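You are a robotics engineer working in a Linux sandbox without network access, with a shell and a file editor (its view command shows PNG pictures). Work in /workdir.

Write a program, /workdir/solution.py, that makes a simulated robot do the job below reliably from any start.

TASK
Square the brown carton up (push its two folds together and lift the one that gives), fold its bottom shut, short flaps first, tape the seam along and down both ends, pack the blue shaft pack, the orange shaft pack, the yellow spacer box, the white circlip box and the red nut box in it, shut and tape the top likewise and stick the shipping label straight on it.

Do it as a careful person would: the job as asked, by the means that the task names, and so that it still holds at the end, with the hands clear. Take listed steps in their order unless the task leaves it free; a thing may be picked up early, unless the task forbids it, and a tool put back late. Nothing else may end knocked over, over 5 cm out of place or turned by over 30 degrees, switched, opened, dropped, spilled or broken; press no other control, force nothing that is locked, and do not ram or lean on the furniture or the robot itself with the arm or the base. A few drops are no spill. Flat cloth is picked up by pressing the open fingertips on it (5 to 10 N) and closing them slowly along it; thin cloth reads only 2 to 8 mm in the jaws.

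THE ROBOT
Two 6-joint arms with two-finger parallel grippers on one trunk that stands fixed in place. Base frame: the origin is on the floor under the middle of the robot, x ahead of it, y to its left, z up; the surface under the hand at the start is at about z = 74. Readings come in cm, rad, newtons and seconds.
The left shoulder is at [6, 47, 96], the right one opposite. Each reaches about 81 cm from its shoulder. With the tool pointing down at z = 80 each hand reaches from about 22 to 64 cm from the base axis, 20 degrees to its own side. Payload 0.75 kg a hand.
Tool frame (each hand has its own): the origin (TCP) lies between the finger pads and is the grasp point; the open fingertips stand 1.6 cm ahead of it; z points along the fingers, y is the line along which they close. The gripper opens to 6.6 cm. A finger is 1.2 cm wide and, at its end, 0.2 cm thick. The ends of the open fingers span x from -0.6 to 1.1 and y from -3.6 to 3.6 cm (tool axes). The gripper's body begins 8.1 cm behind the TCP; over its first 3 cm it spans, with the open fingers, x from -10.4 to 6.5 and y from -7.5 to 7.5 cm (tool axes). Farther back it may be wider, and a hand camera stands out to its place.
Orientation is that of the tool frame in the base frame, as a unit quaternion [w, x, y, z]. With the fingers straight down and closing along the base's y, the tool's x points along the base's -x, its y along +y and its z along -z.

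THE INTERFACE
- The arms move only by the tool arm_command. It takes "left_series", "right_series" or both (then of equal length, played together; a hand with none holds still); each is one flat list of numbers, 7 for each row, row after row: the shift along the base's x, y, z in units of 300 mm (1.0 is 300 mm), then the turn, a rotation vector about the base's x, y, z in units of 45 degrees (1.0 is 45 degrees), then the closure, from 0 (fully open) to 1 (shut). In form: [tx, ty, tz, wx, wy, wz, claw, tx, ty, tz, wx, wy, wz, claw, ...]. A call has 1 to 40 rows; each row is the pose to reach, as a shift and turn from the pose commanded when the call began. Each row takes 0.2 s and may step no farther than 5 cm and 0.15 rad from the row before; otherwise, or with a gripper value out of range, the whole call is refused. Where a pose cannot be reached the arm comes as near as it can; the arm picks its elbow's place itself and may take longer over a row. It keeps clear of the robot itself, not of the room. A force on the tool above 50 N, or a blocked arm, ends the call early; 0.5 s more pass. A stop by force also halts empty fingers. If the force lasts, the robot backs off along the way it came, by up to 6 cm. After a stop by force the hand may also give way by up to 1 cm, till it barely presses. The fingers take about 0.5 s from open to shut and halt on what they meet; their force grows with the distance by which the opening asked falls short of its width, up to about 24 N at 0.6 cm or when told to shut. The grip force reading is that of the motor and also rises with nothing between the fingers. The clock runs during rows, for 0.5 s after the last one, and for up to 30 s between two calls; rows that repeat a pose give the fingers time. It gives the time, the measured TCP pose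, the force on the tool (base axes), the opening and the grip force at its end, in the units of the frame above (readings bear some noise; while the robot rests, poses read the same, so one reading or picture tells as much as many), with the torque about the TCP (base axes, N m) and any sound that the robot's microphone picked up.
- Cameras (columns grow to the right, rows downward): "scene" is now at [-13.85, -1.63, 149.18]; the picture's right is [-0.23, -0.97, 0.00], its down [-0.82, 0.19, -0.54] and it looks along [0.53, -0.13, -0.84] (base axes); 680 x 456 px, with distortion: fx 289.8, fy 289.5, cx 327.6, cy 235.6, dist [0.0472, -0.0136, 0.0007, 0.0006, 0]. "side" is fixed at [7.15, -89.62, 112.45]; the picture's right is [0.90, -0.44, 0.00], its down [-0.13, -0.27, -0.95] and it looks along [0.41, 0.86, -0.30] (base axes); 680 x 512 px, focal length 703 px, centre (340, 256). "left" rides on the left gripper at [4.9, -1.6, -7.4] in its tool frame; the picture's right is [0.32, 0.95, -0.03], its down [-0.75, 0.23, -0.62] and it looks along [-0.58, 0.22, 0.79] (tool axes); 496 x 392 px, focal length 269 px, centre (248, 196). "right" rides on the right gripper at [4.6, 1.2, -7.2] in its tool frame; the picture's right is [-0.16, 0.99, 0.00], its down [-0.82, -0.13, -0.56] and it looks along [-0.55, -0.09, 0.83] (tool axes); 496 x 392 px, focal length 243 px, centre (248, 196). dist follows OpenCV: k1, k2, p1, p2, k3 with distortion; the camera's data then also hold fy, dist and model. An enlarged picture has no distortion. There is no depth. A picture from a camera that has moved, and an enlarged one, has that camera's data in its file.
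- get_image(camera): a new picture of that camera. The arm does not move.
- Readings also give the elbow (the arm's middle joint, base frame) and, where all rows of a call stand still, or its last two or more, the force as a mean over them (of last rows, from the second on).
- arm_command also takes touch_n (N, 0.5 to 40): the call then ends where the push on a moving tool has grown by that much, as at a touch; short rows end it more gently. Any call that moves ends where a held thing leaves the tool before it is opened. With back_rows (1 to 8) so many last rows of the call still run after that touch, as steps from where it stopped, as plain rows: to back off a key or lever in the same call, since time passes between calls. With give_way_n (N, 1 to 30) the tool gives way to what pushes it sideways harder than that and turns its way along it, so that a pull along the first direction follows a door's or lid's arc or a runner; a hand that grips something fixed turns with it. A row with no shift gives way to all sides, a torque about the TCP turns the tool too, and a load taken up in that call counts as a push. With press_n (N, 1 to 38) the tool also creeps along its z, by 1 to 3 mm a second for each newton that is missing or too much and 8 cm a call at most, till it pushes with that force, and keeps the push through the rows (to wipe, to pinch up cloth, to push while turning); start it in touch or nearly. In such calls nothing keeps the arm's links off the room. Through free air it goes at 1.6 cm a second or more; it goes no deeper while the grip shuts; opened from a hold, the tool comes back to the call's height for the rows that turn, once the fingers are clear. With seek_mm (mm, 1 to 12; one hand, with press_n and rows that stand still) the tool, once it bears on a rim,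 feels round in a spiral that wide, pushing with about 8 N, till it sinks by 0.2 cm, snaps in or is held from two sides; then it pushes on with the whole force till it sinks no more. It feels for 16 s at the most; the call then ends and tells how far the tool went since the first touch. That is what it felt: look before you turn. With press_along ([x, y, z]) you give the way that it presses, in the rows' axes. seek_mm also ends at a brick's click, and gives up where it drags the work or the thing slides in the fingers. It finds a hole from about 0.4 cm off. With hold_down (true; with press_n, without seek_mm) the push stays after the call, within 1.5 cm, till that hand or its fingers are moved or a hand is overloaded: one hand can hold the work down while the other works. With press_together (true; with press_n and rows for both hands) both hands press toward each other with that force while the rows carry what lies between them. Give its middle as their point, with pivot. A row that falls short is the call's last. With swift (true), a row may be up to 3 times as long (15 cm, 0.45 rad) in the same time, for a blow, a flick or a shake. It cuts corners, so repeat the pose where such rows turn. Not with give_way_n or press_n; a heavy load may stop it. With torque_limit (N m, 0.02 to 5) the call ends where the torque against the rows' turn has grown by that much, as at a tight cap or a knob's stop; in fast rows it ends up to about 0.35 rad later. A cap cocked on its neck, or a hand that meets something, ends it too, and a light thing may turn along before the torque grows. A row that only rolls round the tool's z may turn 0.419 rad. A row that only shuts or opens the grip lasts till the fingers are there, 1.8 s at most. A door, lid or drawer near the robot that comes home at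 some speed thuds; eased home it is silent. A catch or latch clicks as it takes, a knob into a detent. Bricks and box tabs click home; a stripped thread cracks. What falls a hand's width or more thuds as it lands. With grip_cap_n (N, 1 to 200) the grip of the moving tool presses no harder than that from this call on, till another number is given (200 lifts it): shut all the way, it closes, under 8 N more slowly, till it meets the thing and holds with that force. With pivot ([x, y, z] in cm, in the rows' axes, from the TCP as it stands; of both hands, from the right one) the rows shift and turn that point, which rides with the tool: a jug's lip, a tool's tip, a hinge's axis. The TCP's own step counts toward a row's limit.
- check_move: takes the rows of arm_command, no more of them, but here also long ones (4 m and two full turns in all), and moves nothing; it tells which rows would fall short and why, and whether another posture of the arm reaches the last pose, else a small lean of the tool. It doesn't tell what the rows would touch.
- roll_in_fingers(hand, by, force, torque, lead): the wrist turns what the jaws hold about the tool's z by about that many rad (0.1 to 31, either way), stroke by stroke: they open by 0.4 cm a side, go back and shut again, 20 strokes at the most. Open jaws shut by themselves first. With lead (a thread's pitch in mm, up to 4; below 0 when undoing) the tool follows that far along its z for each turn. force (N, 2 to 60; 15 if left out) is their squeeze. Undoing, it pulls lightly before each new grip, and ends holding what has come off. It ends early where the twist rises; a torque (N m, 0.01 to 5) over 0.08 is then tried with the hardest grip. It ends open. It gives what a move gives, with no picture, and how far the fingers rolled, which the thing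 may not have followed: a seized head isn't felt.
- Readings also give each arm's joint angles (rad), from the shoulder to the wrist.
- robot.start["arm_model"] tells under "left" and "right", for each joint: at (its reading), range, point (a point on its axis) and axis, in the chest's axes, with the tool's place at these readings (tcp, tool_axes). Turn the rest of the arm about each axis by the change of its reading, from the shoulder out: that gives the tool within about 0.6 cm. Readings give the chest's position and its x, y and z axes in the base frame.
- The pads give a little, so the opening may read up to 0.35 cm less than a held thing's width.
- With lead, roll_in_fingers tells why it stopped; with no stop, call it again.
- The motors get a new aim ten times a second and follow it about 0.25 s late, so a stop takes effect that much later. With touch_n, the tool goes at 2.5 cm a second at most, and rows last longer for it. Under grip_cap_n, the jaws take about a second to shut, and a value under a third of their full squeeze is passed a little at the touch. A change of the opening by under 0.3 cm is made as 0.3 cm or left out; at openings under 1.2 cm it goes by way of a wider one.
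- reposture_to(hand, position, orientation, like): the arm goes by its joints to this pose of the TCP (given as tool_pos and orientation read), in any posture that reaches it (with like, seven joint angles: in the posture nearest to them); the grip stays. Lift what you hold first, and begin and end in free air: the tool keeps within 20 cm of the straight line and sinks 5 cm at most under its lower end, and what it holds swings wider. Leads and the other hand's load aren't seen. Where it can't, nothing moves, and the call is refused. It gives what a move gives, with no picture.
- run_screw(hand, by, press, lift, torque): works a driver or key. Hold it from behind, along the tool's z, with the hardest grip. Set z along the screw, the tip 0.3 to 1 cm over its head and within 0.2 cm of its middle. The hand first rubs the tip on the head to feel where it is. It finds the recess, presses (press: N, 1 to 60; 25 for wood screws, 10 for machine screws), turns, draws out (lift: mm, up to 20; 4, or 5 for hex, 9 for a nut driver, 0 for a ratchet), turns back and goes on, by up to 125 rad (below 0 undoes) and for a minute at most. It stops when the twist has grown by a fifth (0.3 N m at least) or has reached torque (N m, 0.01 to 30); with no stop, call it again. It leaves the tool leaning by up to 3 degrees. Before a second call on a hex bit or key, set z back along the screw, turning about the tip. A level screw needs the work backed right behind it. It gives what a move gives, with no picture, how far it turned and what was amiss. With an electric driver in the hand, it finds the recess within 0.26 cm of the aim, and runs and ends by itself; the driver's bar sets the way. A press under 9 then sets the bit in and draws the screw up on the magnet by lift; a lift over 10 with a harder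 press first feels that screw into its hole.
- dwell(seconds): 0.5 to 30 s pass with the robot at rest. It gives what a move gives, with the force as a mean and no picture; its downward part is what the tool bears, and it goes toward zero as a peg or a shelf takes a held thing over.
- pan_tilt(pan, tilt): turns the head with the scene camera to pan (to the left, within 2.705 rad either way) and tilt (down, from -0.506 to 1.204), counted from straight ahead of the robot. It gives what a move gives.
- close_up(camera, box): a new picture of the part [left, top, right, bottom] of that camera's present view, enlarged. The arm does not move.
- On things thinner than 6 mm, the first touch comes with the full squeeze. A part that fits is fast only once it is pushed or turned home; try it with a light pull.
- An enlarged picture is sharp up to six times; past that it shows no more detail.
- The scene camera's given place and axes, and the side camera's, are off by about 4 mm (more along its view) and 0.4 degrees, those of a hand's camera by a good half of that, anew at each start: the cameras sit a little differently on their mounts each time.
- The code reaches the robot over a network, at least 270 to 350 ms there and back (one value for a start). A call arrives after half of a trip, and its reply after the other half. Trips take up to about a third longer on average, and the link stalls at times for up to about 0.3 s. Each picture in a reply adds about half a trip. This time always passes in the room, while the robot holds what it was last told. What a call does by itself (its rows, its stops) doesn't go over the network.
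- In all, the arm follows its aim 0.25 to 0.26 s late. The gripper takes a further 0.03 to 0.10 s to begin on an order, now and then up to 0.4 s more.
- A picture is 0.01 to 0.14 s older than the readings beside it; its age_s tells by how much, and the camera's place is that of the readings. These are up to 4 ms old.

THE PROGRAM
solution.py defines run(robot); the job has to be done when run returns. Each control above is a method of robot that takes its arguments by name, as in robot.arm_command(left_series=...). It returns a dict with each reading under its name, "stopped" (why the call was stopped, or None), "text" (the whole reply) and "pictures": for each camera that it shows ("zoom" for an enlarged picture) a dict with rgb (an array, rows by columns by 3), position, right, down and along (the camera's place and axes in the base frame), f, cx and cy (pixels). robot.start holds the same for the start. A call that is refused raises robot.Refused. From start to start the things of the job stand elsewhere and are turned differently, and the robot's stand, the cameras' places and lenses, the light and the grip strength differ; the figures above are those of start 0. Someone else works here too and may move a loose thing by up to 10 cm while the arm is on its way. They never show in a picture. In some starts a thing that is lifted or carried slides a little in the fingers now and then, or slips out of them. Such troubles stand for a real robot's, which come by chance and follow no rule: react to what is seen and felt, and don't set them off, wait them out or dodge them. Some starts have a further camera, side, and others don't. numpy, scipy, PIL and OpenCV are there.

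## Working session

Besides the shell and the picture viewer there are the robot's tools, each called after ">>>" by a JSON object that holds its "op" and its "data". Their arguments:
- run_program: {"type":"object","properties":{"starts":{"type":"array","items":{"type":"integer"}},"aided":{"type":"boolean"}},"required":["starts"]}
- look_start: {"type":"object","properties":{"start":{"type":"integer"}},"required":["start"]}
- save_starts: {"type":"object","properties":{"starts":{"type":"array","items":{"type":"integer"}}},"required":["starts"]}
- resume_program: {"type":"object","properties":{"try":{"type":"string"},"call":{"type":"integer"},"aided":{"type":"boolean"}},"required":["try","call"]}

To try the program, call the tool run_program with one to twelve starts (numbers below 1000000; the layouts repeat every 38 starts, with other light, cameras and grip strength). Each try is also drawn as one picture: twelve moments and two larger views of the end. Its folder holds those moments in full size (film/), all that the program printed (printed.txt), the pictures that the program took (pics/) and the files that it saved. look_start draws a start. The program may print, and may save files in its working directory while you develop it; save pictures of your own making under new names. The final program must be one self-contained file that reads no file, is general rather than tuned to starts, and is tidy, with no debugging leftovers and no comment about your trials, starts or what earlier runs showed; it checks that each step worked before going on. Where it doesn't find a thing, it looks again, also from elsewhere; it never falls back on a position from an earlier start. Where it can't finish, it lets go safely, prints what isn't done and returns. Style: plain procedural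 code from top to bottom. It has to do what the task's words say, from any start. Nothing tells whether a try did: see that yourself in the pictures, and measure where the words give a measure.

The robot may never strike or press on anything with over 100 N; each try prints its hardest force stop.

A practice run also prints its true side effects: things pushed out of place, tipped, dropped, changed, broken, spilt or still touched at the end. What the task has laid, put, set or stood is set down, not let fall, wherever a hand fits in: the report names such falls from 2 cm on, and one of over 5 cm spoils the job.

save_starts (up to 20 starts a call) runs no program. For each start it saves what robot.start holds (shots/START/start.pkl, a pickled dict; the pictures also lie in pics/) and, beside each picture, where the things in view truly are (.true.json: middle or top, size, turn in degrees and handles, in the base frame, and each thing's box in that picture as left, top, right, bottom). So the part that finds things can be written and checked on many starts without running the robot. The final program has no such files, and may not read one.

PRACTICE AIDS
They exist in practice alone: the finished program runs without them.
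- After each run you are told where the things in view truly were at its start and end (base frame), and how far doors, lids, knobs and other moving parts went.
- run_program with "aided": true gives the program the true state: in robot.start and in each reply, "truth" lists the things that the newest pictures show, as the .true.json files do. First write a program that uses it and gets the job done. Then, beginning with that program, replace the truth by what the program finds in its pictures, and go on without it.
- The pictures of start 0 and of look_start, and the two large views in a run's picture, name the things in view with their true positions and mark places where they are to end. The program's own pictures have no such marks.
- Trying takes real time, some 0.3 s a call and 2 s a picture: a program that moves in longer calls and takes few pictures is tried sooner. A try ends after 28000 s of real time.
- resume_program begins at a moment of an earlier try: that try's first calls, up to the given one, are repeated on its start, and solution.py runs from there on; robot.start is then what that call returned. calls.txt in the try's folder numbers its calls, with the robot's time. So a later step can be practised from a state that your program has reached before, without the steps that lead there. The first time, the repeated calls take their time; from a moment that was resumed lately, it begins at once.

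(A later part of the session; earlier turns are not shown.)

```bash
cd /workdir && cat prog/a_core.py
```

```text
"""Squares a carton up, shuts and tapes its bottom, packs it, shuts and tapes its top, and labels it.

Lengths are in cm, forces in newtons and angles in degrees, but joint angles in rad.
A hand's pose is (point between the fingertips, tool axes as columns, opening).
A carton's axes are u (along it, toward the right arm), w (across it, away from the robot) and Z.
"""
import contextlib
import functools
import heapq
import itertools
import re

import cv2
import numpy as np
from scipy.optimize import least_squares
from scipy.spatial import cKDTree
from scipy.spatial.transform import Rotation

X, Y, Z = np.eye(3)
FLAT = np.array([1.0, 1.0, 0.0])
CUBE = np.array(list(itertools.product((-1.0, 1.0), repeat=3)))
HANDS = ("left", "right")
OTHER = {"left": "right", "right": "left"}
SIDE = {"left": 1.0, "right": -1.0}

link = {}     # the robot and its latest readings
arms = {}     # for each hand: where it was sent, how it is calibrated and what it holds
world = {}    # what has been found out about the workplace
things = {}   # where each thing was last seen, as a block: (middle, axes, half sizes)
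solids = {}   # what the arms keep clear of: name -> list of blocks


class Trouble(Exception):
    """A step did not work out."""


# ------------------------------------------------------------------ geometry

def unit(v):
    return np.asarray(v, float) / np.linalg.norm(v, axis=-1, keepdims=True)


def length(v):
    return np.linalg.norm(v, axis=-1)


def cos_sin(angle):
    return np.cos(np.radians(angle)), np.sin(np.radians(angle))


def matrix_of(rotation_vector):
    return Rotation.from_rotvec(rotation_vector).as_matrix()


def vector_of(rotation_matrix):
    return Rotation.from_matrix(rotation_matrix).as_rotvec()


def turn(axis, angle):
    return matrix_of(unit(axis) * np.radians(angle))


def angle_between(a, b):
    """Angle in rad between two sets of axes."""
    return np.arccos(np.clip(((a * b).sum((-1, -2)) - 1) / 2, -1, 1))


def heading(yaw):
    return np.array([*cos_sin(yaw), 0.0])


def yaw_of(direction):
    return np.degrees(np.arctan2(direction[1], direction[0]))


def corners_of(middle, axes, half):
    return middle + CUBE * half @ axes.T


def shift_between(block, other):
    """How far the corner of a block that moves most is from its place in the other."""
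    return length(corners_of(*block) - corners_of(*other)).max()


def in_frame(frame, tip, fingers, opening):
    """A pose that is given in the own frame of a thing."""
    return frame[0] + frame[1] @ tip, frame[1] @ fingers, opening


def lean(toward, angle):
    """Straight down, swung toward a level direction."""
    c, s = cos_sin(angle)
    return s * unit(toward) - c * Z


def tool(z, x=None, y=None):
    """Tool axes with the fingers along z and with x or y as near as can be to the one given."""
    z = unit(z)
    x = unit(np.cross(y, z) if x is None else x - z * (z @ x))
    return np.column_stack([x, np.cross(z, x), z])


# ------------------------------------------------------------------ the arms' model

UPPER_ARM, FOREARM, ELBOW_KINK = 30.59, 30.0, 0.196
TCP_TO_TIP = np.array([0.25, 0.0, 1.6])
WRIST_TO_TIP = TCP_TO_TIP + 19.97 * Z
FULL_OPENING = 6.6
PLATFORM_FRONT, PLATFORM_TOP = 18.0, 83.5
JOINT_LOW = np.array([-3.054, -1.815, 0.58, -3.054, -1.832, -3.054])
JOINT_HIGH = np.array([3.054, 1.221, 3.0, 3.054, 2.199, 3.054])
JOINT_STIFFNESS = np.array([200.0, 250.0, 420.0, 110.0, 200.0, 20.0])
LOAD_FRICTION = np.array([0, 0.52, 0, 0, 0, 0])
AS_BUILT = np.zeros(11)   # a calibration: six joint offsets, the shoulder's shift and its tilt

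# Balls (x, y, z from the fingertips, radius) that fill a finger and the rest of the left hand.
FINGER_BALLS = np.array([[0, 0.2, -0.4, 0.45], [0, 0.6, -2.6, 1.0], [-0.2, 1.1, -5.2, 1.7], [-0.2, 1.2, -7.8, 2.2]])
HAND_BALLS = np.array([[x, y, -11.0, 1.35] for x in (-2.2, 1.8) for y in (-6.2, -4.1, -1.6, 1.6, 4.1, 6.2)] + [[-0.2, y, -11.0, 1.35] for y in (-6.2, 6.2)]
                      + [[4.6, -1.2, -9.6, 1.6], [-9.3, 0, -13.2, 3.0], [-4.5, 0, -15.5, 3.0],
                         [0, 0, -14.5, 3.3], [0, 0, -18.0, 3.3], [0, 0, -21.6, 3.5]])
FOREARM_BALLS = np.array([[0.22, 5.0], [0.45, 3.5], [0.65, 3.0], [0.82, 3.0], [1.0, 4.0]])   # share of the way to the elbow, radius


def shoulder(hand):
    return np.array([6.0, 47.0 * SIDE[hand], 96.0])


def joint_turn(axis, angles):
    i, j = (axis + 1) % 3, (axis + 2) % 3
    m = np.zeros(np.shape(angles) + (3, 3))
    m[..., axis, axis] = 1
    m[..., i, i] = m[..., j, j] = np.cos(angles)
    m[..., j, i] = np.sin(angles)
    m[..., i, j] = -m[..., j, i]
    return m


def arm_points(hand, joints, calibration=None):
    """Fingertip point, tool axes, wrist and elbow for one posture or for rows of postures."""
    cal = arms[hand]["calibration"] if calibration is None else calibration
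    q = np.moveaxis(joints + cal[:6], -1, 0)
    waist = matrix_of([cal[9], cal[10], 0]) @ joint_turn(2, -SIDE[hand] * q[0])
    elbow = shoulder(hand) + cal[6:9] + (waist @ joint_turn(1, q[1] + ELBOW_KINK))[..., 2] * UPPER_ARM
    forearm = waist @ joint_turn(1, q[1] + q[2])
    wrist = elbow + forearm[..., 2] * FOREARM
    axes = forearm @ joint_turn(2, -SIDE[hand] * q[3]) @ joint_turn(1, q[4]) @ joint_turn(2, -SIDE[hand] * q[5])
    return wrist + axes @ WRIST_TO_TIP, axes, wrist, elbow


def postures_for(hand, tips, axes):
    """Both wrist postures for each of n poses (n, 2, 6); too far a pose gives a straight elbow."""
    cal, sign = arms[hand]["calibration"], -SIDE[hand]
    base = matrix_of([cal[9], cal[10], 0])
    out = (tips - axes @ WRIST_TO_TIP - shoulder(hand) - cal[6:9]) @ base
    reach = np.clip(length(out), 1.0, UPPER_ARM + FOREARM - 1e-6)
    azimuth, slope = np.arctan2(out[:, 1], out[:, 0]), np.arctan2(length(out[:, :2]), out[:, 2])
    upper = slope - np.arccos((UPPER_ARM ** 2 + reach ** 2 - FOREARM ** 2) / (2 * UPPER_ARM * reach)) - ELBOW_KINK
    fore = slope + np.arccos((FOREARM ** 2 + reach ** 2 - UPPER_ARM ** 2) / (2 * FOREARM * reach))
    m = np.swapaxes(base @ joint_turn(2, azimuth) @ joint_turn(1, fore), 1, 2) @ axes
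    both = [[sign * azimuth, upper, fore - upper, sign * np.arctan2(flip * m[:, 1, 2], flip * m[:, 0, 2]),
             flip * np.arccos(np.clip(m[:, 2, 2], -1, 1)), sign * np.arctan2(flip * m[:, 2, 1], -flip * m[:, 2, 0])]
            for flip in (1, -1)]
    return (np.moveaxis(np.array(both), -1, 0) - cal[:6] + np.pi) % (2 * np.pi) - np.pi


def joint_margin(joints):
    return np.minimum(joints - JOINT_LOW, JOINT_HIGH - joints).min(-1)


def point_rates(hand, joints, offset):
    """A point that rides on the tool, and how far it goes per rad of each joint (n, 3, 6)."""
    tips, axes = arm_points(hand, joints[:, None] + 1e-5 * np.eye(7, 6))[:2]
    points = tips + axes @ offset
    return points[:, 6], np.swapaxes(points[:, :6] - points[:, 6:], 1, 2) / 1e-5


def arm_balls(hand, joints, opening, loaded=True):
    """Middles (n, k, 3) and radii (k) of balls that fill the hand, what it holds and the forearm."""
    tips, axes, wrist, elbow = arm_points(hand, joints)
    balls = np.vstack([FINGER_BALLS, FINGER_BALLS * [1, -1, 1, 1], HAND_BALLS * [1, SIDE[hand], 1, 1]] + [arms[hand]["load"]] * loaded)
    spread = np.outer(np.r_[[0.5] * 4, [-0.5] * 4, np.zeros(len(balls) - 8)], Y)
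    on_hand = tips[:, None] + (balls[:, :3] + np.reshape(opening, (-1, 1, 1)) * spread) @ np.swapaxes(axes, 1, 2)
    on_forearm = wrist[:, None] + FOREARM_BALLS[:, :1] * (elbow - wrist)[:, None]
    return np.concatenate([on_hand, on_forearm], 1), np.r_[balls[:, 3], FOREARM_BALLS[:, 1]]


def gaps_to(points, blocks):
    """For each block, how far each of the points is from it; below zero inside."""
    middles, axes, halves = (np.array(part, float) for part in zip(*blocks))
    beyond = np.abs(np.swapaxes(axes, 1, 2) @ (np.reshape(points, (-1, 3)).T - middles[..., None])) - halves[..., None]
    return np.sqrt((np.maximum(beyond, 0) ** 2).sum(1)) + np.minimum(beyond.max(1), 0)


def gap_to(points, blocks):
    """How far each point is from the nearest of the blocks."""
    return gaps_to(points, blocks).min(0).reshape(np.shape(points)[:-1]) if blocks else np.full(np.shape(points)[:-1], np.inf)


def all_but(*names):
    return [block for name in solids if name not in names for block in solids[name]]


def strength_to_spare(hand, tips, axes, weight):
    """How many kg cm more the shoulder could raise."""
    tips = tips - shoulder(hand)
    wrist = tips - axes @ WRIST_TO_TIP
    elbow_out = length(wrist * FLAT) / 2 - wrist[..., 2] * np.sqrt(np.abs((UPPER_ARM / length(wrist)) ** 2 - 0.25))
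    return 126 - 0.83 * elbow_out - length((0.89 * wrist + (0.36 + 0.136 * weight) * tips) * FLAT)


def clearance(hand, joints, opening, ignore=()):
    """For each posture, the least gap between the arm and the table, the robot and all solids."""
    points, radii = arm_balls(hand, joints, opening)
    x, y, z = np.moveaxis(points, -1, 0)
    platform = np.hypot(np.maximum(x - PLATFORM_FRONT, 0), np.maximum(z - PLATFORM_TOP, 0))
    turrets = np.hypot(np.maximum(np.hypot(x - 6, np.abs(y) - 47) - 8.7, 0), np.maximum(z - 98, 0))
    gaps = [platform - 1.2, turrets - 1.2, gap_to(points, all_but(*ignore))]
    if "table" not in ignore:
        gaps.append(z - world["table"])
    if OTHER[hand] not in ignore:
        other = arms[OTHER[hand]]
        others, other_radii = arm_balls(OTHER[hand], other["joints"][None], other["opening"])
        squares = (points ** 2).sum(-1)[..., None] + (others[0] ** 2).sum(-1) - 2 * points @ others[0].T
        gaps.append((np.sqrt(np.abs(squares)) - other_radii).min(-1))
    return (np.min(gaps, 0) - radii).min(-1)


def strength_along(hand, joints):
    """The least strength that the shoulder has to spare wherever it rises on a way. Its friction helps it to hold and to lower far more."""
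    rising = joints[1:][np.diff(joints[:, 1]) < -0.002]
    return strength_to_spare(hand, *arm_points(hand, rising)[:2], arms[hand]["weight"]).min(initial=99)


# ------------------------------------------------------------------ talking to the robot

def ask(control, **arguments):
    try:
        reply = getattr(link["robot"], control)(**arguments)
    except link["robot"].Refused as refusal:
        note("REFUSED", control, str(refusal))  # dev
        raise Trouble(str(refusal)) from refusal
    dev_reply(control, reply)  # dev
    if "left_tool_pos" in reply:
        link["readings"] = {key: value for key, value in reply.items() if key.startswith(HANDS)}
    return reply


def reading(hand, name):
    return np.array(link["readings"][f"{hand}_{name}"], float)


def joints_now(hand):
    return np.delete(reading(hand, "joint angles"), 2)


def pose_now(hand):
    return arm_points(hand, joints_now(hand))[:2]


def pose_sent(hand):
    return (*arm_points(hand, arms[hand]["joints"])[:2], arms[hand]["opening"])


def held_up_by(hand):
    """How far a hand has stayed above the pose that it was sent to."""
    return pose_now(hand)[0][2] - pose_sent(hand)[0][2]


def as_command(hand, joints):
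    """The TCP pose that the robot has to be told in order to aim its motors at these joint angles."""
    tips, axes = arm_points(hand, joints, AS_BUILT)[:2]
    return tips - axes @ TCP_TO_TIP, axes


def joint_lag(hand, joints, way):
    """How far weight and friction leave each joint from its aim, by the way (-1 to 1) that it last turned."""
    levers = -point_rates(hand, np.atleast_2d(joints), -15 * Z)[1][:, 2].reshape(joints.shape)
    falling = [3.5, 4.2, 11.6, 5.7, 6.4, 3.3] + levers * [0, 0.86, 0.12, 1.3, 0.6, 0]
    rising = [-3.9, -9.3, -7.7, -4.4, -4.6, -4.3] + levers * [0, 0.27, 0.13, 1.2, 0.5, 0]
    return (falling * (1 - way) + rising * (1 + way)) / 2000


def restate_command(hand):
    """Makes the commanded pose known exactly, as it is not after a stop, and tells whether that worked."""
    arm = arms[hand]
    aim = arm["joints"] - joint_lag(hand, arm["joints"], arm["way"])
    point, axes = as_command(hand, aim)
    try:
        reply = ask("reposture_to", hand=hand, position=point.tolist(), like=np.insert(aim, 2, 0).tolist(),
                    orientation=np.roll(Rotation.from_matrix(axes).as_quat(), 1).tolist())
    except Trouble:
        return False
    arm.update(aim=aim, exact=True)
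    if reply["stopped"]:
        for each in HANDS:
            take_stock(each)
    return arm["exact"]


def take_stock(hand):
    """After a stop both arms are told to stay where they are."""
    joints, way = joints_now(hand), np.zeros(6)
    arms[hand].update(joints=joints, way=way, push=np.zeros(3), exact=False, aim=joints - joint_lag(hand, joints, way))


def between(rows, places):
    """Rows read off at fractional row numbers."""
    low = np.minimum(places.astype(int), len(rows) - 2)
    share = (places - low).reshape((-1,) + (1,) * (rows.ndim - 1))
    return rows[low] * (1 - share) + rows[low + 1] * share


def split_steps(sizes):
    """Fractional row numbers that cut each step into as many parts as its size asks for."""
    return np.concatenate([[0.0]] + [k + np.arange(1, n + 1) / n for k, n in enumerate(sizes.astype(int) + 1)])


def keep_point_straight(hand, joints, places):
    """In-between postures whose first three joints keep the hand's working point on its straight line."""
    offset = arms[hand]["working point"]
    wanted = between(point_rates(hand, joints, offset)[0], places)
    joints = between(joints, places)
    for _ in range(5):
        points, rates = point_rates(hand, joints, offset)
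        rates_t = np.swapaxes(rates[..., :3], 1, 2)
        joints[:, :3] += np.linalg.solve(rates_t @ rates[..., :3] + np.eye(3), rates_t @ (wanted - points)[..., None])[..., 0]
    return joints


def motor_rows(hand, joints, openings, push):
    """Rows of: motor aims, joints, ways of turning, push and opening."""
    arm = arms[hand]
    ways = [arm["way"]]
    for change in np.diff(joints, axis=0):
        ways.append(np.clip(ways[-1] + change / 0.003, -1, 1))
    pushes = np.linspace(arm["push"], arm["push"] if push is None else push, len(joints))
    torques = arm["weight"] * point_rates(hand, joints, arm["weight point"])[1][:, 2] * (1 - LOAD_FRICTION * ways)
    torques += np.einsum("ni,nij->nj", pushes, point_rates(hand, joints, arm["working point"])[1])
    bend = torques / 100 / JOINT_STIFFNESS
    return np.column_stack([joints - joint_lag(hand, joints, np.array(ways)) + bend, joints, ways, pushes, openings])


def as_series(hand, rows):
    """Motor rows as the robot wants them: shifts and turns from the present command, and closures."""
    (point, start), (points, axes) = as_command(hand, arms[hand]["aim"]), as_command(hand, rows[:, :6])
    return np.column_stack([(points - point) / 30, vector_of(axes @ start.T) / (np.pi / 4), np.clip(1 - rows[:, 21] / FULL_OPENING, 0, 1)])


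def follow(paths, push=None, **options):
    """Takes the arms along {hand: (rows of joints, openings)}, which begin where they stand.

    push is {hand: force}: what the hand is to exert by the end, and from then on.
    """
    places = split_steps(np.max([np.abs(np.diff(joints, axis=0)).max(1) for joints, _ in paths.values()], 0) / 0.13)
    rows = {hand: motor_rows(hand, keep_point_straight(hand, joints, places), between(openings, places), (push or {}).get(hand))
            for hand, (joints, openings) in paths.items()}
    sizes = []
    for hand in paths:
        rows[hand][0, :6] = arms[hand]["aim"]
        points, axes = as_command(hand, rows[hand][:, :6])
        sizes += [length(np.diff(points, axis=0)) / 4.6, angle_between(axes[1:], axes[:-1]) / 0.14]
    places = split_steps(np.max(sizes, 0))[1:]
    rows = {hand: between(rows[hand], places) for hand in paths}
    done = 0
    while done < len(places):
        tables = {hand: as_series(hand, rows[hand][done:done + 40]) for hand in paths}
        within_half_turn = np.all([length(table[:, 3:6]) < 3.7 for table in tables.values()], 0)
        count = int(np.append(within_half_turn, False).argmin())
        reply = ask("arm_command", **{f"{hand}_series": tables[hand][:count].ravel().tolist() for hand in paths}, **options)
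        stop = reply["stopped"] or " ".join(re.findall(r"\w+ hand out of reach.*", reply["text"]))
        nearest = sum(np.abs(rows[hand][done:done + count, 6:12] - joints_now(hand)).sum(1) for hand in paths).argmin()
        count = min([count] + [max(int(row), nearest + 1) for row in re.findall(r"in row (\d+)", stop)])
        done += count
        for hand in paths:
            row = rows[hand][done - 1]
            arms[hand].update(aim=row[:6], joints=row[6:12], way=row[12:18], push=row[18:21], opening=row[21])
            dev_moved(hand, row, stop, options)  # dev
        if stop:
            return go_on_after(stop, {hand: rows[hand][done - 1:] for hand in paths}, options)
    for hand in paths:
        note_wrist_posture(hand)


def note_wrist_posture(hand):
    """A wrist may come out of its stretched posture on the other side than planned."""
    arm, astray = arms[hand], (joints_now(hand) - arms[hand]["joints"]) * [0, 0, 0, 1, 0, 1]
    if abs(astray[3]) > np.pi / 2:
        note("FLIPPED", hand)  # dev
        arm.update({key: arm[key] * [1, 1, 1, 1, -1, 1] + np.pi * np.sign(astray) for key in ("joints", "aim")})


def go_on_after(stop, rows, options):
    """Takes up the remaining rows after a harmless stop: a wrist hangs in its stretched posture, or a flap has left the fingers.

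    After any other, only a hand that had no part in it takes up its push again.
    """
    named, sent = [hand for hand in HANDS if f"{hand} hand" in stop], {hand: dict(arms[hand]) for hand in HANDS}
    if "out of reach" in stop:
        failed = reset = [hand for hand in named if abs(joints_now(hand)[4]) > 0.15 or not restate_command(hand)]
    else:
        failed, reset = [hand for hand in named if "left the tool" not in stop or arms[hand]["holds"]], HANDS
    for hand in reset:
        take_stock(hand)
    if resumed := [hand for hand in reset if not failed or hand not in (*rows, *failed)]:
        follow({hand: (np.array([arms[hand]["joints"], sent[hand]["joints"]]), np.full(2, sent[hand]["opening"])) for hand in resumed},
               {hand: sent[hand]["push"] for hand in resumed})
    if failed:
        raise Trouble(stop)
    if paths := {hand: (rest[:, 6:12], rest[:, 21]) for hand, rest in rows.items() if len(rest) > 1}:
        follow(paths, {hand: rest[-1, 18:21] for hand, rest in rows.items()}, **options)


# ------------------------------------------------------------------ moving

def waypoints(routes, step=2.0, swing=7.0):
    """Cuts {hand: poses} into equally many short steps: {hand: (points, axes, openings)}."""
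    counts = [max(max(length(poses[k + 1][0] - poses[k][0]) / step, np.degrees(angle_between(poses[k + 1][1], poses[k][1])) / swing)
                  for poses in routes.values()) for k in range(len(next(iter(routes.values()))) - 1)]
    places = split_steps(np.array(counts) * 0.999)
    low = np.minimum(places.astype(int), len(counts) - 1)
    cut = {}
    for hand, poses in routes.items():
        points, axes, openings = (np.array(part, float) for part in zip(*poses))
        turns = vector_of(axes[1:] @ np.swapaxes(axes[:-1], 1, 2))
        cut[hand] = (between(points, places), matrix_of(turns[low] * (places - low)[:, None]) @ axes[low], between(openings, places))
    return cut


def joint_path(hand, points, axes, start=None, slack=6.0):
    """The smoothest rows of joints through the waypoints, or None.

    The wrist may change over to its other posture where that turns the tool off its course by less than slack.
    """
    options = postures_for(hand, points, axes)
    margins = joint_margin(options)
    unfit = np.where(margins < 0.015, np.inf, np.maximum(0.15 - margins, 0))
    if np.isinf(unfit[1:].min(1)).any():
        return None
    before, after = options[:-1, :, None], options[1:, None]
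    halfway = arm_points(hand, (before + after) / 2)[1]
    off = np.degrees(angle_between(halfway, axes[:-1, None, None]) + angle_between(halfway, axes[1:, None, None])
                     - angle_between(axes[:-1], axes[1:])[:, None, None]) / 2
    steps = np.where(off > slack, np.inf, np.abs(after - before).sum(-1) + 0.2 * off)
    if start is None:
        total = unfit[0] + 0.2 * np.abs(options[0] - arms[hand]["joints"]).sum(-1)
    else:
        total = np.where(np.arange(2) == np.abs(options[0] - start).sum(-1).argmin(), 0.0, np.inf)
    came_from = []
    for k in range(len(steps)):
        sums = total[:, None] + steps[k]
        came_from.append(sums.argmin(0))
        total = sums.min(0) + unfit[k + 1]
    if np.isinf(total.min()):
        return None
    choices = [total.argmin()]
    for origin in came_from[::-1]:
        choices.append(origin[choices[-1]])
    joints = options[np.arange(len(options)), choices[::-1]]
    if start is not None:
        joints[0] = start
    return joints


def room_along(hand, poses, ignore=(), slack=6.0):
    """The least gap that the arm would have, to things or to its joints' ends, on straight lines through the poses; -99 if it cannot follow them."""
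    points, axes, openings = waypoints({hand: poses + poses[-1:]}, 3.0, 10.0)[hand]
    joints = joint_path(hand, points, axes, slack=slack)
    return -99.0 if joints is None else np.minimum(clearance(hand, joints, openings, ignore), 12 * joint_margin(joints) - 0.5).min()


def most_room(hand, options, route, ignore=(), enough=1.5):
    """The first of the options whose route(*option) leaves the arm enough room, or else the one that leaves most: (room, option)."""
    rooms = []
    for option in options:
        rooms.append((room_along(hand, route(*option), ignore), option))
        if rooms[-1][0] >= enough:
            break
    return max(rooms, key=lambda pair: pair[0])


def roomiest(hand, options, route, ignore=()):
    room, option = most_room(hand, options, route, ignore)
    note("roomiest", hand, room, option)  # dev
    if room < -1:
        raise Trouble(f"the {hand} hand has no room")
    return option


def eased_path(hand, points, axes, start, slack):
    """Rows of joints through the waypoints. Where the arm does not quite reach, the tool leans or rolls by a few degrees."""
    across = unit(np.cross(points - shoulder(hand), Z))
    eased = np.array([matrix_of(np.radians(angle) * axis) @ axes
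                      for angle in sorted(np.arange(-8, 8.1, 0.5), key=abs) for axis in (across, axes[..., 2])])
    margins = np.array([joint_margin(postures_for(hand, points, each)) for each in eased])
    for leeway, postures in itertools.product((slack, 2.5 * slack), ([0, 1], [0], [1])):
        least = np.argmax(margins[..., postures].max(-1) > 0.02, 0)
        joints = joint_path(hand, points, eased[least, np.arange(len(points))], start, leeway)
        if joints is not None:
            if leeway > slack or least[1:].any(): note("EASED", hand, leeway, postures, least.max() / 8)  # dev
            return joints
    dev_unreachable(hand, (points, axes))  # dev
    raise Trouble(f"the {hand} arm does not reach")


def move(step=2.0, swing=7.0, hold=0, slack=6.0, push=None, options=None, **goals):
    """Straight moves of one hand or both through lists of poses, step cm and swing degrees to a row at most."""
    routes = {hand: [pose_sent(hand)] + poses for hand, poses in goals.items()}
    longest = max(map(len, routes.values())) + hold
    cut = waypoints({hand: poses + poses[-1:] * (longest - len(poses)) for hand, poses in routes.items()}, step, swing)
    paths = {hand: (eased_path(hand, points, axes, arms[hand]["joints"], slack), openings) for hand, (points, axes, openings) in cut.items()}
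    follow(paths, push, **(options or {}))


def shifted(hand, shift, opening=None):
    """The pose that a hand was sent to, shifted."""
    point, axes, present = pose_sent(hand)
    return point + shift, axes, present if opening is None else opening


def withdraw(hand, far):
    """Moves a hand up and out, by the way that leaves it most room."""
    back = -pose_sent(hand)[1][:, 2]
    ways = [unit(way) for way in (back + Z, Z, back + 0.2 * Z, Z + 0.5 * X, Z + unit(shoulder(hand) - pose_sent(hand)[0]))]
    way = max(ways, key=lambda way: sum(min(room_along(hand, [shifted(hand, gone * way)]), gone / 2) for gone in np.linspace(1, far, 4)))
    move(step=1, **{hand: [shifted(hand, far * way)]})


def set_jaws(opening, hands, squeeze=200):
    rows = 5 if squeeze < 24 else 3
    move(hold=rows, options={"grip_cap_n": squeeze}, **{hand: [shifted(hand, 0, opening)] for hand in hands})


def exert(**pushes):
    """Lets hands that touch something push on it with these forces."""
    move(hold=4, push=pushes, **{hand: [pose_sent(hand)] for hand in pushes})


def joint_line(corners, step):
    corners = np.array(corners)
    return between(corners, split_steps(np.abs(np.diff(corners, axis=0) * [1.5, 1.5, 1.2, 1, 1, 1]).max(1) / step))


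def raised(hand, joints, up, back):
    """A posture with the wrist higher and nearer to the shoulder, and the hand turned much as before."""
    tip, axes, wrist, _ = arm_points(hand, joints)
    options = postures_for(hand, (tip + up * Z - back * unit((wrist - shoulder(hand)) * FLAT))[None], axes[None])[0]
    return np.clip(options[np.abs(options - joints).sum(1).argmin()], JOINT_LOW + 0.05, JOINT_HIGH - 0.05)


def free_way(hand, goal, opening):
    """Rows of joints through free air to a posture, by way of one or two higher ones where something is in between."""
    start, chance = arms[hand]["joints"], np.random.default_rng(0)
    ends, candidates = clearance(hand, np.array([start, goal]), opening), [[start, goal]]
    for size in np.linspace(6, 30, 150):
        first, second = (raised(hand, end, *chance.uniform([0, -0.3], 1) * size) for end in (start, goal))
        middle = raised(hand, start + (goal - start) * chance.uniform(0, 1, 6), *chance.uniform([0, -0.5], 1) * size)
        candidates += [[start, middle, goal], [start, first, second, goal], [start, first, middle, second, goal]]
    candidates.sort(key=lambda corners: np.abs(np.diff(corners, axis=0)).max(1).sum())

    def keeps_clear(joints):
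        gone = np.r_[0, np.cumsum(np.abs(np.diff(joints, axis=0)).max(1))]
        near_ends = np.minimum(ends[0] + 4 * gone, ends[1] + 4 * (gone[-1] - gone))
        return (clearance(hand, joints, opening) >= np.minimum(wanted, near_ends - dip)).all()

    for wanted, dip, strength in ((2.4, 0.2, 0), (1.2, 0.2, -3), (0.6, 0.9, -5.4)):
        for corners in candidates:
            joints = joint_line(corners, 0.12)
            if keeps_clear(joints) and keeps_clear(joint_line(corners, 0.025)) and (not arms[hand]["weight"] or strength_along(hand, joints) > strength):
                gaps, strides = clearance(hand, joints, opening), length(np.diff(arm_points(hand, joints)[0], axis=0))
                return between(joints, split_steps(strides / np.maximum(np.minimum(gaps[:-1], gaps[1:]) / 2, 1.5)))
    note("no way", hand, start, goal, ends)  # dev
    raise Trouble(f"the {hand} arm finds no free way")


def travel_to_posture(hand, goal, opening):
    """Goes through free air to a posture; once more if the wrist has ended the other way round."""
    arm = arms[hand]
    for _ in range(3):
        if np.allclose(arm["joints"], goal, atol=1e-3) and np.isclose(arm["opening"], opening):
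            return
        if not arm["exact"] and clearance(hand, arm["joints"][None], arm["opening"])[0] > 2.5:
            restate_command(hand)
        joints = free_way(hand, goal, max(opening, arm["opening"]))
        follow({hand: (joints, np.interp(np.arange(len(joints)), [0, min(4, len(joints) - 1)], [arm["opening"], opening]))})
        if not arm["exact"] or np.abs(joints_now(hand) - arm["joints"]).max() > (0.5 if arm["weight"] else 0.07):
            restate_command(hand)


def travel(hand, poses, slack=6.0):
    """Goes through free air to the first pose, in a posture from which the others can be followed."""
    points, axes, _ = waypoints({hand: poses + poses[-1:]}, 3.0, 10.0)[hand]
    travel_to_posture(hand, eased_path(hand, points, axes, None, slack)[0], poses[0][2])


def park(hand):
    """Takes an arm out of the scene camera's view of the table."""
    travel_to_posture(hand, np.array([-0.25, -0.5, 1.75, 0.0, 1.3, 0.0]), arms[hand]["opening"])


def let_go_of_load(hand):
    arms[hand].update({"holds": None, "load": np.zeros((0, 4)), "working point": np.zeros(3), "weight point": np.zeros(3), "weight": 0.0})


def wake_up(robot):
    for table in (link, arms, world, things, solids):
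        table.clear()
    link.update(robot=robot, readings={key: value for key, value in robot.start.items() if key.startswith(HANDS)})
    world.update({"table": 74.0, "table felt": False, "camera": np.zeros(6), "casts": {}, "packed": {}, "corner angle": 2.0,
                  "upper flaps": OPEN, "lower flaps": OPEN, "weights": dict(LIKELY_WEIGHTS)})
    for hand in HANDS:
        arms[hand] = {"calibration": AS_BUILT, "opening": FULL_OPENING}
        let_go_of_load(hand)
        take_stock(hand)
        restate_command(hand)
    for hand in HANDS:
        park(hand)
```

```bash
cd /workdir && cat prog/b_look.py prog/e_calibrate.py prog/n_run.py prog/dev.py
```

```text
# ------------------------------------------------------------------ cameras

def as_view(picture, camera):
    """A picture with its camera's place and axes (columns: right, down, along) as reported."""
    return {"rgb": np.ascontiguousarray(picture["rgb"], np.uint8), "camera": camera,
            "place": np.array(picture["position"], float),
            "axes": np.array([picture["right"], picture["down"], picture["along"]], float).T,
            "focal": np.array([picture["f"], picture.get("fy", picture["f"])], float),
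            "centre": np.array([picture["cx"], picture["cy"]], float) - 0.5,
            "dist": picture.get("dist", [0] * 5), "joints": {hand: joints_now(hand) for hand in HANDS},
            "openings": {hand: float(reading(hand, "width")) for hand in HANDS}}


def camera_pose(view, correction=None):
    """Where a view's camera is, and its axes, by the calibration."""
    hand = view["camera"]
    if hand in HANDS:
        tip, axes = arm_points(hand, view["joints"][hand])[:2]
        read_tip, read_axes = arm_points(hand, view["joints"][hand], AS_BUILT)[:2]
        return tip + axes @ read_axes.T @ (view["place"] - read_tip), axes @ read_axes.T @ view["axes"]
    correction = world["camera"] if correction is None else correction
    return view["place"] + correction[:3], matrix_of(correction[3:]) @ view["axes"]


def project(view, points, pose=None):
    """Pixels (column, row) of points, and their depths."""
    place, axes = pose or camera_pose(view)
    local = (points - place) @ axes
    depth = np.maximum(local[..., 2], 0.5)
    x, y = local[..., 0] / depth, local[..., 1] / depth
    k1, k2, p1, p2, k3 = view["dist"]
    r2 = np.minimum(x * x + y * y, 2.5)
    radial = 1 + r2 * (k1 + r2 * (k2 + r2 * k3))
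    bent = np.stack([x * radial + 2 * p1 * x * y + p2 * (r2 + 2 * x * x), y * radial + p1 * (r2 + 2 * y * y) + 2 * p2 * x * y], -1)
    return bent * view["focal"] + view["centre"], depth


def look(camera):
    view = as_view(ask("get_image", camera=camera)["pictures"][camera], camera)
    if camera == "scene":
        world["overview"] = dict(view, rgb=None, shape=view["rgb"].shape)
    return view


def look_closely(points, border):
    """An enlarged scene picture that takes in the points and a border round them."""
    overview = world["overview"]
    size = np.array(overview["shape"][1::-1], float)
    pixels, depths = project(overview, np.reshape(points, (-1, 3)))
    span = np.ptp(pixels, axis=0) + 2 * border * overview["focal"] / depths.min()
    span = size * np.clip((span / size).max(), 1 / 6, 1)
    corner = np.clip((pixels.min(0) + pixels.max(0) - span) / 2, 0, size - span)
    box = [int(round(value)) for value in (*corner, *(corner + span))]
    return as_view(ask("close_up", camera="scene", box=box)["pictures"]["zoom"], "scene")
# ------------------------------------------------------------------ calibration

FINGER_END = np.array([[0.09 + 0.47 * i, 3.37 + 0.09 * j, 0] for i in (-1, 1) for j in (-1, 1)])
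FINGER_SHAPE = np.vstack([FINGER_END, [[-0.9, 3.3, -3], [0.5, 3.3, -3], [-1.55, 4.8, -3], [1.2, 4.8, -3]]])
ARM_SPREAD = np.r_[np.radians([0.8, 0.35, 0.35, 2.5, 2, 2]), 0.55, 0.3, 0.12, np.radians([0.25, 0.25])]
CAMERA_SPREAD = np.r_[0.35, 0.35, 0.45, np.radians([0.35, 0.35, 0.35])]


def showing_postures(hand, overview, count):
    """Postures that show the fingertips to the scene camera against something light, and that tell most about the arm."""
    chance, n = np.random.default_rng(count), 4000
    tips = chance.uniform([24, -22, 9], [60, 60, 28], (n, 3)) * [1, SIDE[hand], 1] + world["table"] * Z
    sight = unit(tips - overview["place"])
    z = unit(chance.normal(size=(n, 3)) - 0.7 * Z)
    y = unit(np.cross(z, 0.5 * chance.normal(size=(n, 3)) - sight))
    options = postures_for(hand, tips, np.stack([np.cross(y, z), y, z], -1))
    joints = options[np.arange(n), np.abs(options[..., 3]).argmin(1)]
    light = cv2.erode(cv2.blur(overview["rgb"].max(2), (3, 3)), np.ones((15, 15), np.uint8))
    pixels = project(overview, tips + 3.3 * np.array([y, -y]))[0].astype(np.float32)
    backdrop = cv2.remap(light, pixels, None, cv2.INTER_NEAREST).min(0)
    middles, radii = arm_balls(hand, joints, FULL_OPENING)
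    body = (middles - tips[:, None])[:, 2 * len(FINGER_BALLS):]
    aside = length(body - np.minimum(body @ sight[..., None], 0) * sight[:, None]) - radii[2 * len(FINGER_BALLS):]
    usable = ((joint_margin(joints) > 0.2) & (np.abs((z * sight).sum(1)) < 0.6) & (np.abs((y * sight).sum(1)) < 0.55)
              & (z[:, 2] < 0.1) & (backdrop > 0.8 * np.percentile(backdrop, 70)) & (aside.min(1) > 4.5))
    usable[usable] = clearance(hand, joints[usable], FULL_OPENING) > 5
    joints, across = joints[usable], np.eye(3) - sight[usable, :, None] * sight[usable, None]

    def as_seen(calibration):
        points, axes = arm_points(hand, joints, calibration)[:2]
        return (across @ (points[..., None] + axes[..., 1:2] * [3.3, -3.3])).reshape(len(joints), 6)

    rates = np.stack([as_seen(change) - as_seen(AS_BUILT) for change in np.diag(ARM_SPREAD)], -1) / 0.07
    lessons, known, chosen = np.swapaxes(rates, 1, 2) @ rates, np.eye(len(ARM_SPREAD)), []
    for _ in range(count):
        gains = np.linalg.slogdet(known + lessons)[1]
        gains[chosen] = 0
        chosen.append(gains.argmax())
        known += lessons[chosen[-1]]
    return list(joints[chosen])


def fingertip_sights(hand):
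    """Pictures the fingers open and shut. Gives planes through the camera that touch the open fingertips: (joints, finger, normal)."""
    views = {arms[hand]["opening"] > 3: look_closely(pose_sent(hand)[0], 7)}
    set_jaws(0 if True in views else FULL_OPENING, [hand])
    views[arms[hand]["opening"] > 3] = look_closely(pose_sent(hand)[0], 7)
    view = views[True]
    change = colour_logs(view).max(2) - colour_logs(views[False]).max(2)
    dark = cv2.medianBlur(np.uint8(change - np.median(change) < -0.22), 3) > 0
    tip, axes = arm_points(hand, view["joints"][hand])[:2]
    scale, centre = pixels_per_cm(view, tip), project(view, tip)[0]
    reach = int(6 * scale)
    window = dict(view, rgb=np.zeros((2 * reach + 1,) * 2), centre=view["centre"] - centre + reach)
    fingers = silhouette(window, [tip + FINGER_SHAPE * [1, finger, 1] @ axes.T for finger in (-1, 1)]).astype(np.float32)
    ring = cv2.dilate(fingers, np.ones((int(1.4 * scale),) * 2, np.uint8)) - fingers
    grid = np.moveaxis(np.indices(dark.shape)[::-1], 0, -1)
    match = cv2.filter2D(dark.astype(np.float32), -1, fingers / fingers.sum() - ring / ring.sum()) * (length(grid - centre) < 4 * scale)
    dev_view("tips" + hand, view, dark=np.packbits(dark), match=match.max())  # dev
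    if match.max() < 0.45:
        return []
    sights = []
    for finger in (-1, 1):
        end, root = project(view, tip + np.array([[0, 3.3 * finger, 0], [0, 3.45 * finger, -1]]) @ axes.T)[0]
        around = length(grid - (end + grid.reshape(-1, 2)[match.argmax()] - centre)) < 1.2 * scale
        patches = cv2.connectedComponents(np.uint8(dark & around))[1]
        pixels = grid[(patches > 0) & (np.bincount(patches.ravel())[patches] > 30)]
        for angle in (-45, 45) if len(pixels) else ():
            normal = turn(Z, angle)[:2, :2] @ unit(end - root)
            farthest = ((pixels - view["centre"]) @ normal).max() + 0.5
            sights.append((view["joints"][hand], finger, unit(np.append(normal * view["focal"], -farthest))))
    return sights


def fit_calibration(overview, sights):
    """Sets the calibration of the arms and the scene camera from the sights; gives for each hand how many of them it explains."""
    spread = np.r_[ARM_SPREAD, ARM_SPREAD, CAMERA_SPREAD]
    columns = {hand: [np.array(column) for column in zip(*sights[hand])] for hand in HANDS if sights[hand]}

    def misses(steps):
        arms["left"]["calibration"], arms["right"]["calibration"], world["camera"] = np.split(steps * spread, [11, 22])
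        place, camera_axes = camera_pose(overview)
        found = {}
        for hand, (joints, fingers, normals) in columns.items():
            tips, axes = arm_points(hand, joints)[:2]
            corners = tips[:, None] + (FINGER_END * (X + Z + fingers[:, None, None] * Y)) @ np.swapaxes(axes, 1, 2)
            found[hand] = ((corners - place) @ camera_axes * normals[:, None]).sum(-1).max(1)
        return found

    def misfit(steps, tolerance):
        off = np.concatenate([[], *misses(steps).values()]) / tolerance
        return np.r_[2 * np.sign(off) * np.sqrt(np.log1p(off ** 2)), steps]

    steps = np.zeros(len(spread))
    for tolerance in (0.5, 0.12):
        steps = least_squares(misfit, steps, args=(tolerance,)).x
    left_over = misses(steps)
    note("calibration", {h: (len(e), np.median(np.abs(e)) * 10, int((np.abs(e) > 0.15).sum())) for h, e in left_over.items()}, steps.round(1))  # dev
    return {hand: (np.abs(left_over.get(hand, [])) < 0.15).sum() for hand in HANDS}


def calibrate():
    """Finds where the fingertips truly are for given joint readings, as the scene camera sees them."""
    overview = look("scene")
    sights, explained = {hand: [] for hand in HANDS}, dict.fromkeys(HANDS, 0)
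    for count in (12, 6, 7):
        for hand in (hand for hand in HANDS if explained[hand] < 38):
            postures = showing_postures(hand, overview, count)
            while postures:
                postures.sort(key=lambda joints: -np.abs(joints - arms[hand]["joints"]).max())
                travel_to_posture(hand, postures.pop(), arms[hand]["opening"])
                sights[hand] += fingertip_sights(hand)
            park(hand)
        explained = fit_calibration(overview, sights)
        if min(explained.values()) >= 38:
            return
    raise Trouble("the scene camera does not make out the fingertips")


def feel_table():
    """Finds the table's height by a light touch on the flat carton, beside its left fold."""
    middle, axes, half = find(CARTON)

    def route(slant, across):
        spot = middle + axes @ [-19.5, across, 0.7]
        return [(spot + up * Z, tool(lean((spot - shoulder("left")) * FLAT, slant), x=-Z), 0) for up in (6, 0, -2)]

    def wrist_bent(option):
        return abs(postures_for("left", *(part[None] for part in route(*option)[1][:2]))[0, 0, 4]) > 0.25

    poses = route(*roomiest("left", filter(wrist_bent, itertools.product((40, 30, 50, 20), (0, -4, -9))), route, (CARTON, "table")))
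    spot, fingers, _ = poses[1]
    travel("left", poses)
    move(left=[(spot + 1.5 * Z, fingers, 0)])
    for depth in (0.6, 1.1, 1.6, 2.1):
        move(step=0.5, hold=1, left=[(spot - depth * Z, fingers, 0)])
        height = pose_now("left")[0][2]
        show("touch", ["left"])  # dev
        if felt := height > spot[2] - depth + 0.55:
            break
    move(left=[(spot + 8 * Z, fingers, 0)])
    park("left")
    if not felt or shift_between(find(CARTON), (middle, axes, half)) > 2:
        raise Trouble("the carton is not felt where it is seen")
    world.update({"table": height - 1.06 + 0.6 * fingers[2, 0], "table felt": True})
    note("table", world["table"], "by size", middle[2] - half[2])  # dev


def find_table():
    """Finds the green mat, and with it the table's edges and two places for the carton that both hands reach."""
    def shape(numbers):
        return [corners_of(np.array([*numbers[:2], world["table"] + MAT]), turn(Z, numbers[2]), [24, 15, 0])]

    middle, axes, _ = things[CARTON]
    guesses = [np.add([*middle[:2], yaw_of(axes[:, 0])], shift) for shift in itertools.product((-4, 0, 4), range(-6, 7, 3), range(-20, 21, 5))]
    view = look_closely(corners_of(*things[CARTON]), 10)
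    hidden = hidden_part(view, as_parts([block for name in things for block in solids[name]]))
    (x, y, yaw), agreement, _ = best_fit(view, "green", hidden, shape, guesses, [3, 3, 10])
    dev_view("mat", view, parts=shape([x, y, yaw])); note("mat", x, y, yaw, agreement, _)  # dev
    if agreement < 0.5:
        raise Trouble("the mat is not to be found")
    note_table(np.array([x, y, world["table"]]), turn(Z, yaw))


def note_table(mat_middle, axes):
    """The table's top goes on for 30 cm to the left of the mat, and for 3 cm in front of it."""
    world["mat"] = (mat_middle, axes, np.array([24.0, 15.0, 99.0]))
    world["table top"] = (mat_middle + 17 * axes[:, 1], axes, np.array([54.0, 35.0, 99.0]))
    front = mat_middle - 18 * axes[:, 1]
    edge = front[0] - (front[1] + 4) * axes[0, 0] / axes[1, 0]
    ahead = max(np.clip(edge - 23, -2, 0), edge - 30)
    world["packing place"] = np.array([35 + ahead, min(0.6 * ahead, max(mat_middle[1] + 19, -4)), -90])
    packs = np.vstack([outline_of(things[name]) for name in PACKS])
    steady = min(edge + 11.5, 42.0)   # nearer than this, the left hand's push would tip the carton over the mat's edge
    places = [np.array([x, np.interp(x, [39, 43], [-17, -15]), -52.5]) for x in np.maximum(np.linspace(37.5, 35, 6), steady)]
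    world["taping place"] = max(places, key=lambda place: min(gap_to(packs, [(*standing_frame(*place), CARTON_HALF + 20 * Z)]).min(), 1.8))


def survey():
    """Finds all things roughly, calibrates clear of them, and then finds them exactly."""
    solids["back of the table"] = [([102, 0, 90], np.eye(3), [25, 100, 25])]
    names = (CARTON, LABEL, GUN, *PACKS, *sorted(BOXES, key=lambda name: "white" in name))
    views = look_around()
    for name in names:
        if not searched_out(name, views):
            find(name)
    calibrate()
    feel_table()
    for name in names:
        find(name)
    find_table()
# ------------------------------------------------------------------ the job

def back_away(hand):
    """Draws a hand back from what it is near, as far as that goes on a straight line."""
    with contextlib.suppress(Trouble):
        for _ in range(4):
            if clearance(hand, arms[hand]["joints"][None], arms[hand]["opening"])[0] < 2.5:
                withdraw(hand, 5)


def free_hand(hand):
    """Puts back what a hand still holds, lets go of the rest and parks the arm."""
    name = arms[hand]["holds"]
    if name and gripped(hand, name) and carried_frame(hand)[0][2] > things[name][0][2] + 1:
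        back_away(hand)
        put_down(hand, things[name])
    else:
        if name:
            note_place(name, lying_under(name, carried_frame(hand)))
        release(hand, min(float(reading(hand, "width")) + 2.5, FULL_OPENING))
    back_away(hand)
    park(hand)


def free_hands():
    """Brings both hands clear after a step has gone wrong."""
    for action in [lambda: exert(left=0 * Z, right=0 * Z)] + [functools.partial(free_hand, hand) for hand in HANDS[::-1] * 2]:
        try:
            action()
        except Trouble as trouble:
            note("RECOVERY", str(trouble))  # dev
            print(f"While clearing the hands: {trouble}.")


def run(robot):
    wake_up(robot)
    steps = [("finding the things", survey),
             ("making room", make_room),
             ("squaring the carton up", square_up),
             ("standing it on its top", stand_up),
             ("laying the tape gun ready", lambda: slide_gun([GUN_SLANT])),
             ("bringing the carton to the taping place", lambda: carry_by_flaps(world["taping place"])),
             ("shutting and taping its bottom", seal),
             ("bringing it to the packing place", lambda: carry_by_ends(world["packing place"])),
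             ("turning it over", lambda: carry_by_ends(world["packing place"], 1)),
             ("spreading its flaps", splay_flaps),
             *[(f"packing the {name}", functools.partial(pack, name)) for name in PACKS + BOXES],
             ("bringing it back to the taping place", lambda: carry_by_flaps(world["taping place"])),
             ("shutting and taping its top", seal),
             ("putting the tape gun back", put_gun_back),
             ("sticking the label on", stick_label)]
    failures = 0
    steps = dev_steps(steps)  # dev
    while steps and failures < 5:
        try:
            steps[0][1]()
            steps, failures = steps[1:], 0
            DEV["left"] = len(steps); ckpt(steps[0][0] if steps else "DONE")  # dev
        except Trouble as trouble:
            dev_trouble(trouble)  # dev
            print(f"Trouble in {steps[0][0]}: {trouble}.")
            failures += 1
            free_hands()
    if steps:
        print("Not done: " + ", ".join(title for title, _ in steps) + ".")


# ---- dev only
import pickle, base64, json, builtins, time, traceback, zlib
np.set_printoptions(precision=2, suppress=True, linewidth=220)
DEV = {'n': 0, 'truth': {}, 'clock': 0}
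_log = open('log.txt', 'w'); _jl = open('joints.txt', 'w')
def _f(a):
    if isinstance(a, (float, np.floating)): return f'{a:.2f}'
    if isinstance(a, dict): return '{' + ' '.join(f'{k}:{_f(v)}' for k, v in a.items()) + '}'
    if isinstance(a, (list, tuple)): return '(' + ' '.join(_f(v) for v in a) + ')'
    return str(a)
def note(*a): builtins.print(DEV['n'], *map(_f, a), file=_log, flush=True)
def dev_reply(control, r):
    DEV['n'] += 1; DEV['clock'] = r.get('clock', DEV['clock'])
    link['sounds'] = link.get('sounds', '') + ' '.join(re.findall(r'heard.*', r['text']))
    for t in r.get('truth') or []: DEV['truth'][t['name']] = dict(t, n=DEV['n'])
    if control not in ('get_image', 'close_up', 'pan_tilt'):
        extra = [l[:170] for l in r['text'].split('\n') if l and not l.startswith(('clock', 'left_', 'right_', 'chest', 'head', 'left joints', 'right joints', 'stops so far'))]
        if extra: note('!', extra)
def dev_moved(hand, row, stop, options):
    builtins.print(json.dumps([DEV['n'], hand, list(row), list(joints_now(hand)), list(reading(hand, 'wrist_force')), bool(stop), bool(arms[hand]['exact']), bool(arms[hand]['holds'])]), file=_jl, flush=True)
    if np.abs(joints_now(hand) - row[6:12]).max() > 0.3 and not stop: note('OFF POSTURE', hand, joints_now(hand), row[6:12])
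def dev_unreachable(hand, cut):
    o = postures_for(hand, cut[0], cut[1]); m = joint_margin(o); k = m.max(1).argmin()
    note('UNREACHABLE', hand, 'now', arms[hand]['joints'], 'worst', k, len(o), cut[0][k], o[k, 0], o[k, 1], 'first', o[0, 0], 'last', o[-1, 0])
def dev_state(): return dict(arms=arms, world=world, solids=solids, things=things, DEV=DEV, link={k: v for k, v in link.items() if k != 'robot'})
def ckpt(name=''):
    pickle.dump(dev_state(), open(f"state_{DEV['n']}.pkl", 'wb')); note('CKPT', name, 't', DEV['clock'], 'cpu', time.process_time())
def dev_resume(robot):
    s = pickle.loads(zlib.decompress(base64.b64decode(STATE)))
    for k, v in s.items(): globals()[k].update(v)
    link['robot'] = robot
    for h in HANDS:
        if 'weight' not in arms[h]: let_go_of_load(h)
        if 'aim' not in arms[h]: arms[h]['aim'] = arms[h]['joints'] - joint_lag(h, arms[h]['joints'], arms[h]['way'])
    world.setdefault('packed', {}); world.setdefault('weights', dict(LIKELY_WEIGHTS)); world.setdefault('corner angle', 2.0)
    if 'mat' not in world: note_table(np.array([42.1, -8.5, world['table']]), turn(Z, -94.6))
    globals()['wake_up'] = lambda robot: None
    if not things:
        old = dict(solids); solids.clear()
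        for n, b in old.items():
            if n != 'feeder': note_place(n, b)
def dev_view(tag, view, **more):
    v = dict(view); v['rgb'] = cv2.imencode('.png', view['rgb'])[1]
    pickle.dump(dict(tag=tag, view={k: x for k, x in v.items() if k == 'rgb' or np.size(x) < 50}, **dev_state(), **more), open(f"view_{DEV['n']:04d}_{tag}.pkl", 'wb'))
def show(tag='', hands=HANDS):
    for h in hands:
        p, R = pose_now(h); pc, Rc, _ = pose_sent(h)
        note(tag, h[0], 'p', p, 'dp', p - pc, 'dR', np.degrees(vector_of(R @ Rc.T)).round(1), 'F', reading(h, 'wrist_force'), 'w', reading(h, 'width'))
def angles(tag=''):
    T = DEV['truth']; c = T.get('brown carton')
    if c: note(tag, 'carton', c['centre'], c['yaw'], c['tilt'], '' if c['n'] == DEV['n'] else '(old)', {k[13:].replace(' flap', '').replace('bottom', 'B').replace('top', 'T').replace(' ', ''): str(t['now']) for k, t in sorted(T.items()) if 'now' in t and t['n'] == DEV['n'] and min(abs(t['now']), abs(t['now'] - 90)) > 1.5})
def dev_main(robot, job):
    try:
        if STATE: dev_resume(robot)
        for t in robot.start.get('truth') or []: DEV['truth'][t['name']] = dict(t, n=DEV['n'])
        job(robot)
    except Exception as e:
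        note('CRASH', type(e).__name__, str(e)[:250], [f'{f.name}:{f.lineno}' for f in traceback.extract_tb(e.__traceback__)][1:])
        if 'Rb' in str(type(robot)): raise
    ckpt('end')
def dev_spotted(name, view, fit):
    t = DEV['truth'].get(name.replace('white ship', 'ship')); m, ax, half = things[name]; e = ''
    if t and t['n'] == DEV['n']:
        c = np.array(t['centre']) + (8 * heading(t['yaw']) + 0.3 * Z if name == CARTON else 0); d = m - c
        e = ('err', d - DEV.get('gauge', 0), round((yaw_of(ax[:, 0]) - t['yaw'] + 45) % 90 - 45, 1))
        if name == CARTON and world['table felt'] and 'gauge' not in DEV: DEV['gauge'] = d
    if world['table felt']: note('spotted', name, view['camera'], fit[0], fit[1], m, round(yaw_of(ax[:, 0]), 1), *e)
def dev_gun(tag):
    look_closely(corners_of(*things[CARTON]), 25); g = DEV['truth'].get(GUN); snd = (link['sounds'].count('rip'), 'snap' * link['sounds'].count('snap'))
    M, B, _ = things[CARTON]; p, R = pose_now('right'); pc, Rc, _ = pose_sent('right'); w = arms['right']['working point']; c = DEV['truth'][CARTON]
    c = np.array(c['centre']) + DEV['gauge'] + 8.2 * heading(c['yaw'] + 90); r = ''
    if g and g['n'] == DEV['n']:
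        C = np.array(g['centre']); d = unit(np.array(g['handles'][0]) - C); m, ax = carried_frame('right')
        z = unit(ax[:, 2] - d * (ax[:, 2] @ d)); a = -turn(z, -10.4) @ d; r = (C + 14.5 * a - 5.15 * np.cross(z, a) + DEV['gauge'] - M) @ B
    note(tag, 'true', r, 'model', (p + R @ w - M) @ B, 'sent', (pc + Rc @ w - M) @ B, 'w', reading('right', 'width'), 'carton', (c - M) @ B, *snd)
def dev_off(name, block):
    t = DEV['truth'].get(name.replace('white ship', 'ship'))
    return ('off', (block[0] - t['centre'] - DEV['gauge']) @ block[1]) if t and t['n'] == DEV['n'] else ''
def dev_inside(hand):
    dev_view('inside', look(hand)); M, B, _ = things[CARTON]
    note('inside', [(n.split()[0], (t['centre'] + DEV['gauge'] - M) @ B, t['yaw'], t.get('tilt')) for n in PACKS + BOXES + ('shipping label',) for t in [DEV['truth'].get(n)] if t and t['n'] == DEV['n'] and length(t['centre'] - M) < 16])
def dev_steps(steps): return steps[len(steps) - DEV.get('left', len(steps)):]
def dev_trouble(e):
    note('TROUBLE', str(e)[:250], [f'{f.name}:{f.lineno}' for f in traceback.extract_tb(e.__traceback__)][1:]); ckpt('trouble')
    DEV['troubles'] = DEV.get('troubles', 0) + 1
    if 'Rb' in str(type(link['robot'])) or DEV['troubles'] > DEV.get('allow', 7): raise e
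    dev_view('trouble', look_closely(np.array([45, 0, 78]), 32))
def dev_label(tag):
    p = pose_now('left')[0] if tag != 'stuck' else things[CARTON][0]
    dev_view('label', look_closely(p, 14)); t = DEV['truth'].get('shipping label'); M, B, _ = things[CARTON]
    if t and t['n'] == DEV['n']: note('label', tag, (t['centre'] + DEV['gauge'] - M) @ B, t['yaw'], t['tilt'], t['foot_top_z'] - M[2], 'carton', yaw_of(B[:, 0]))
```

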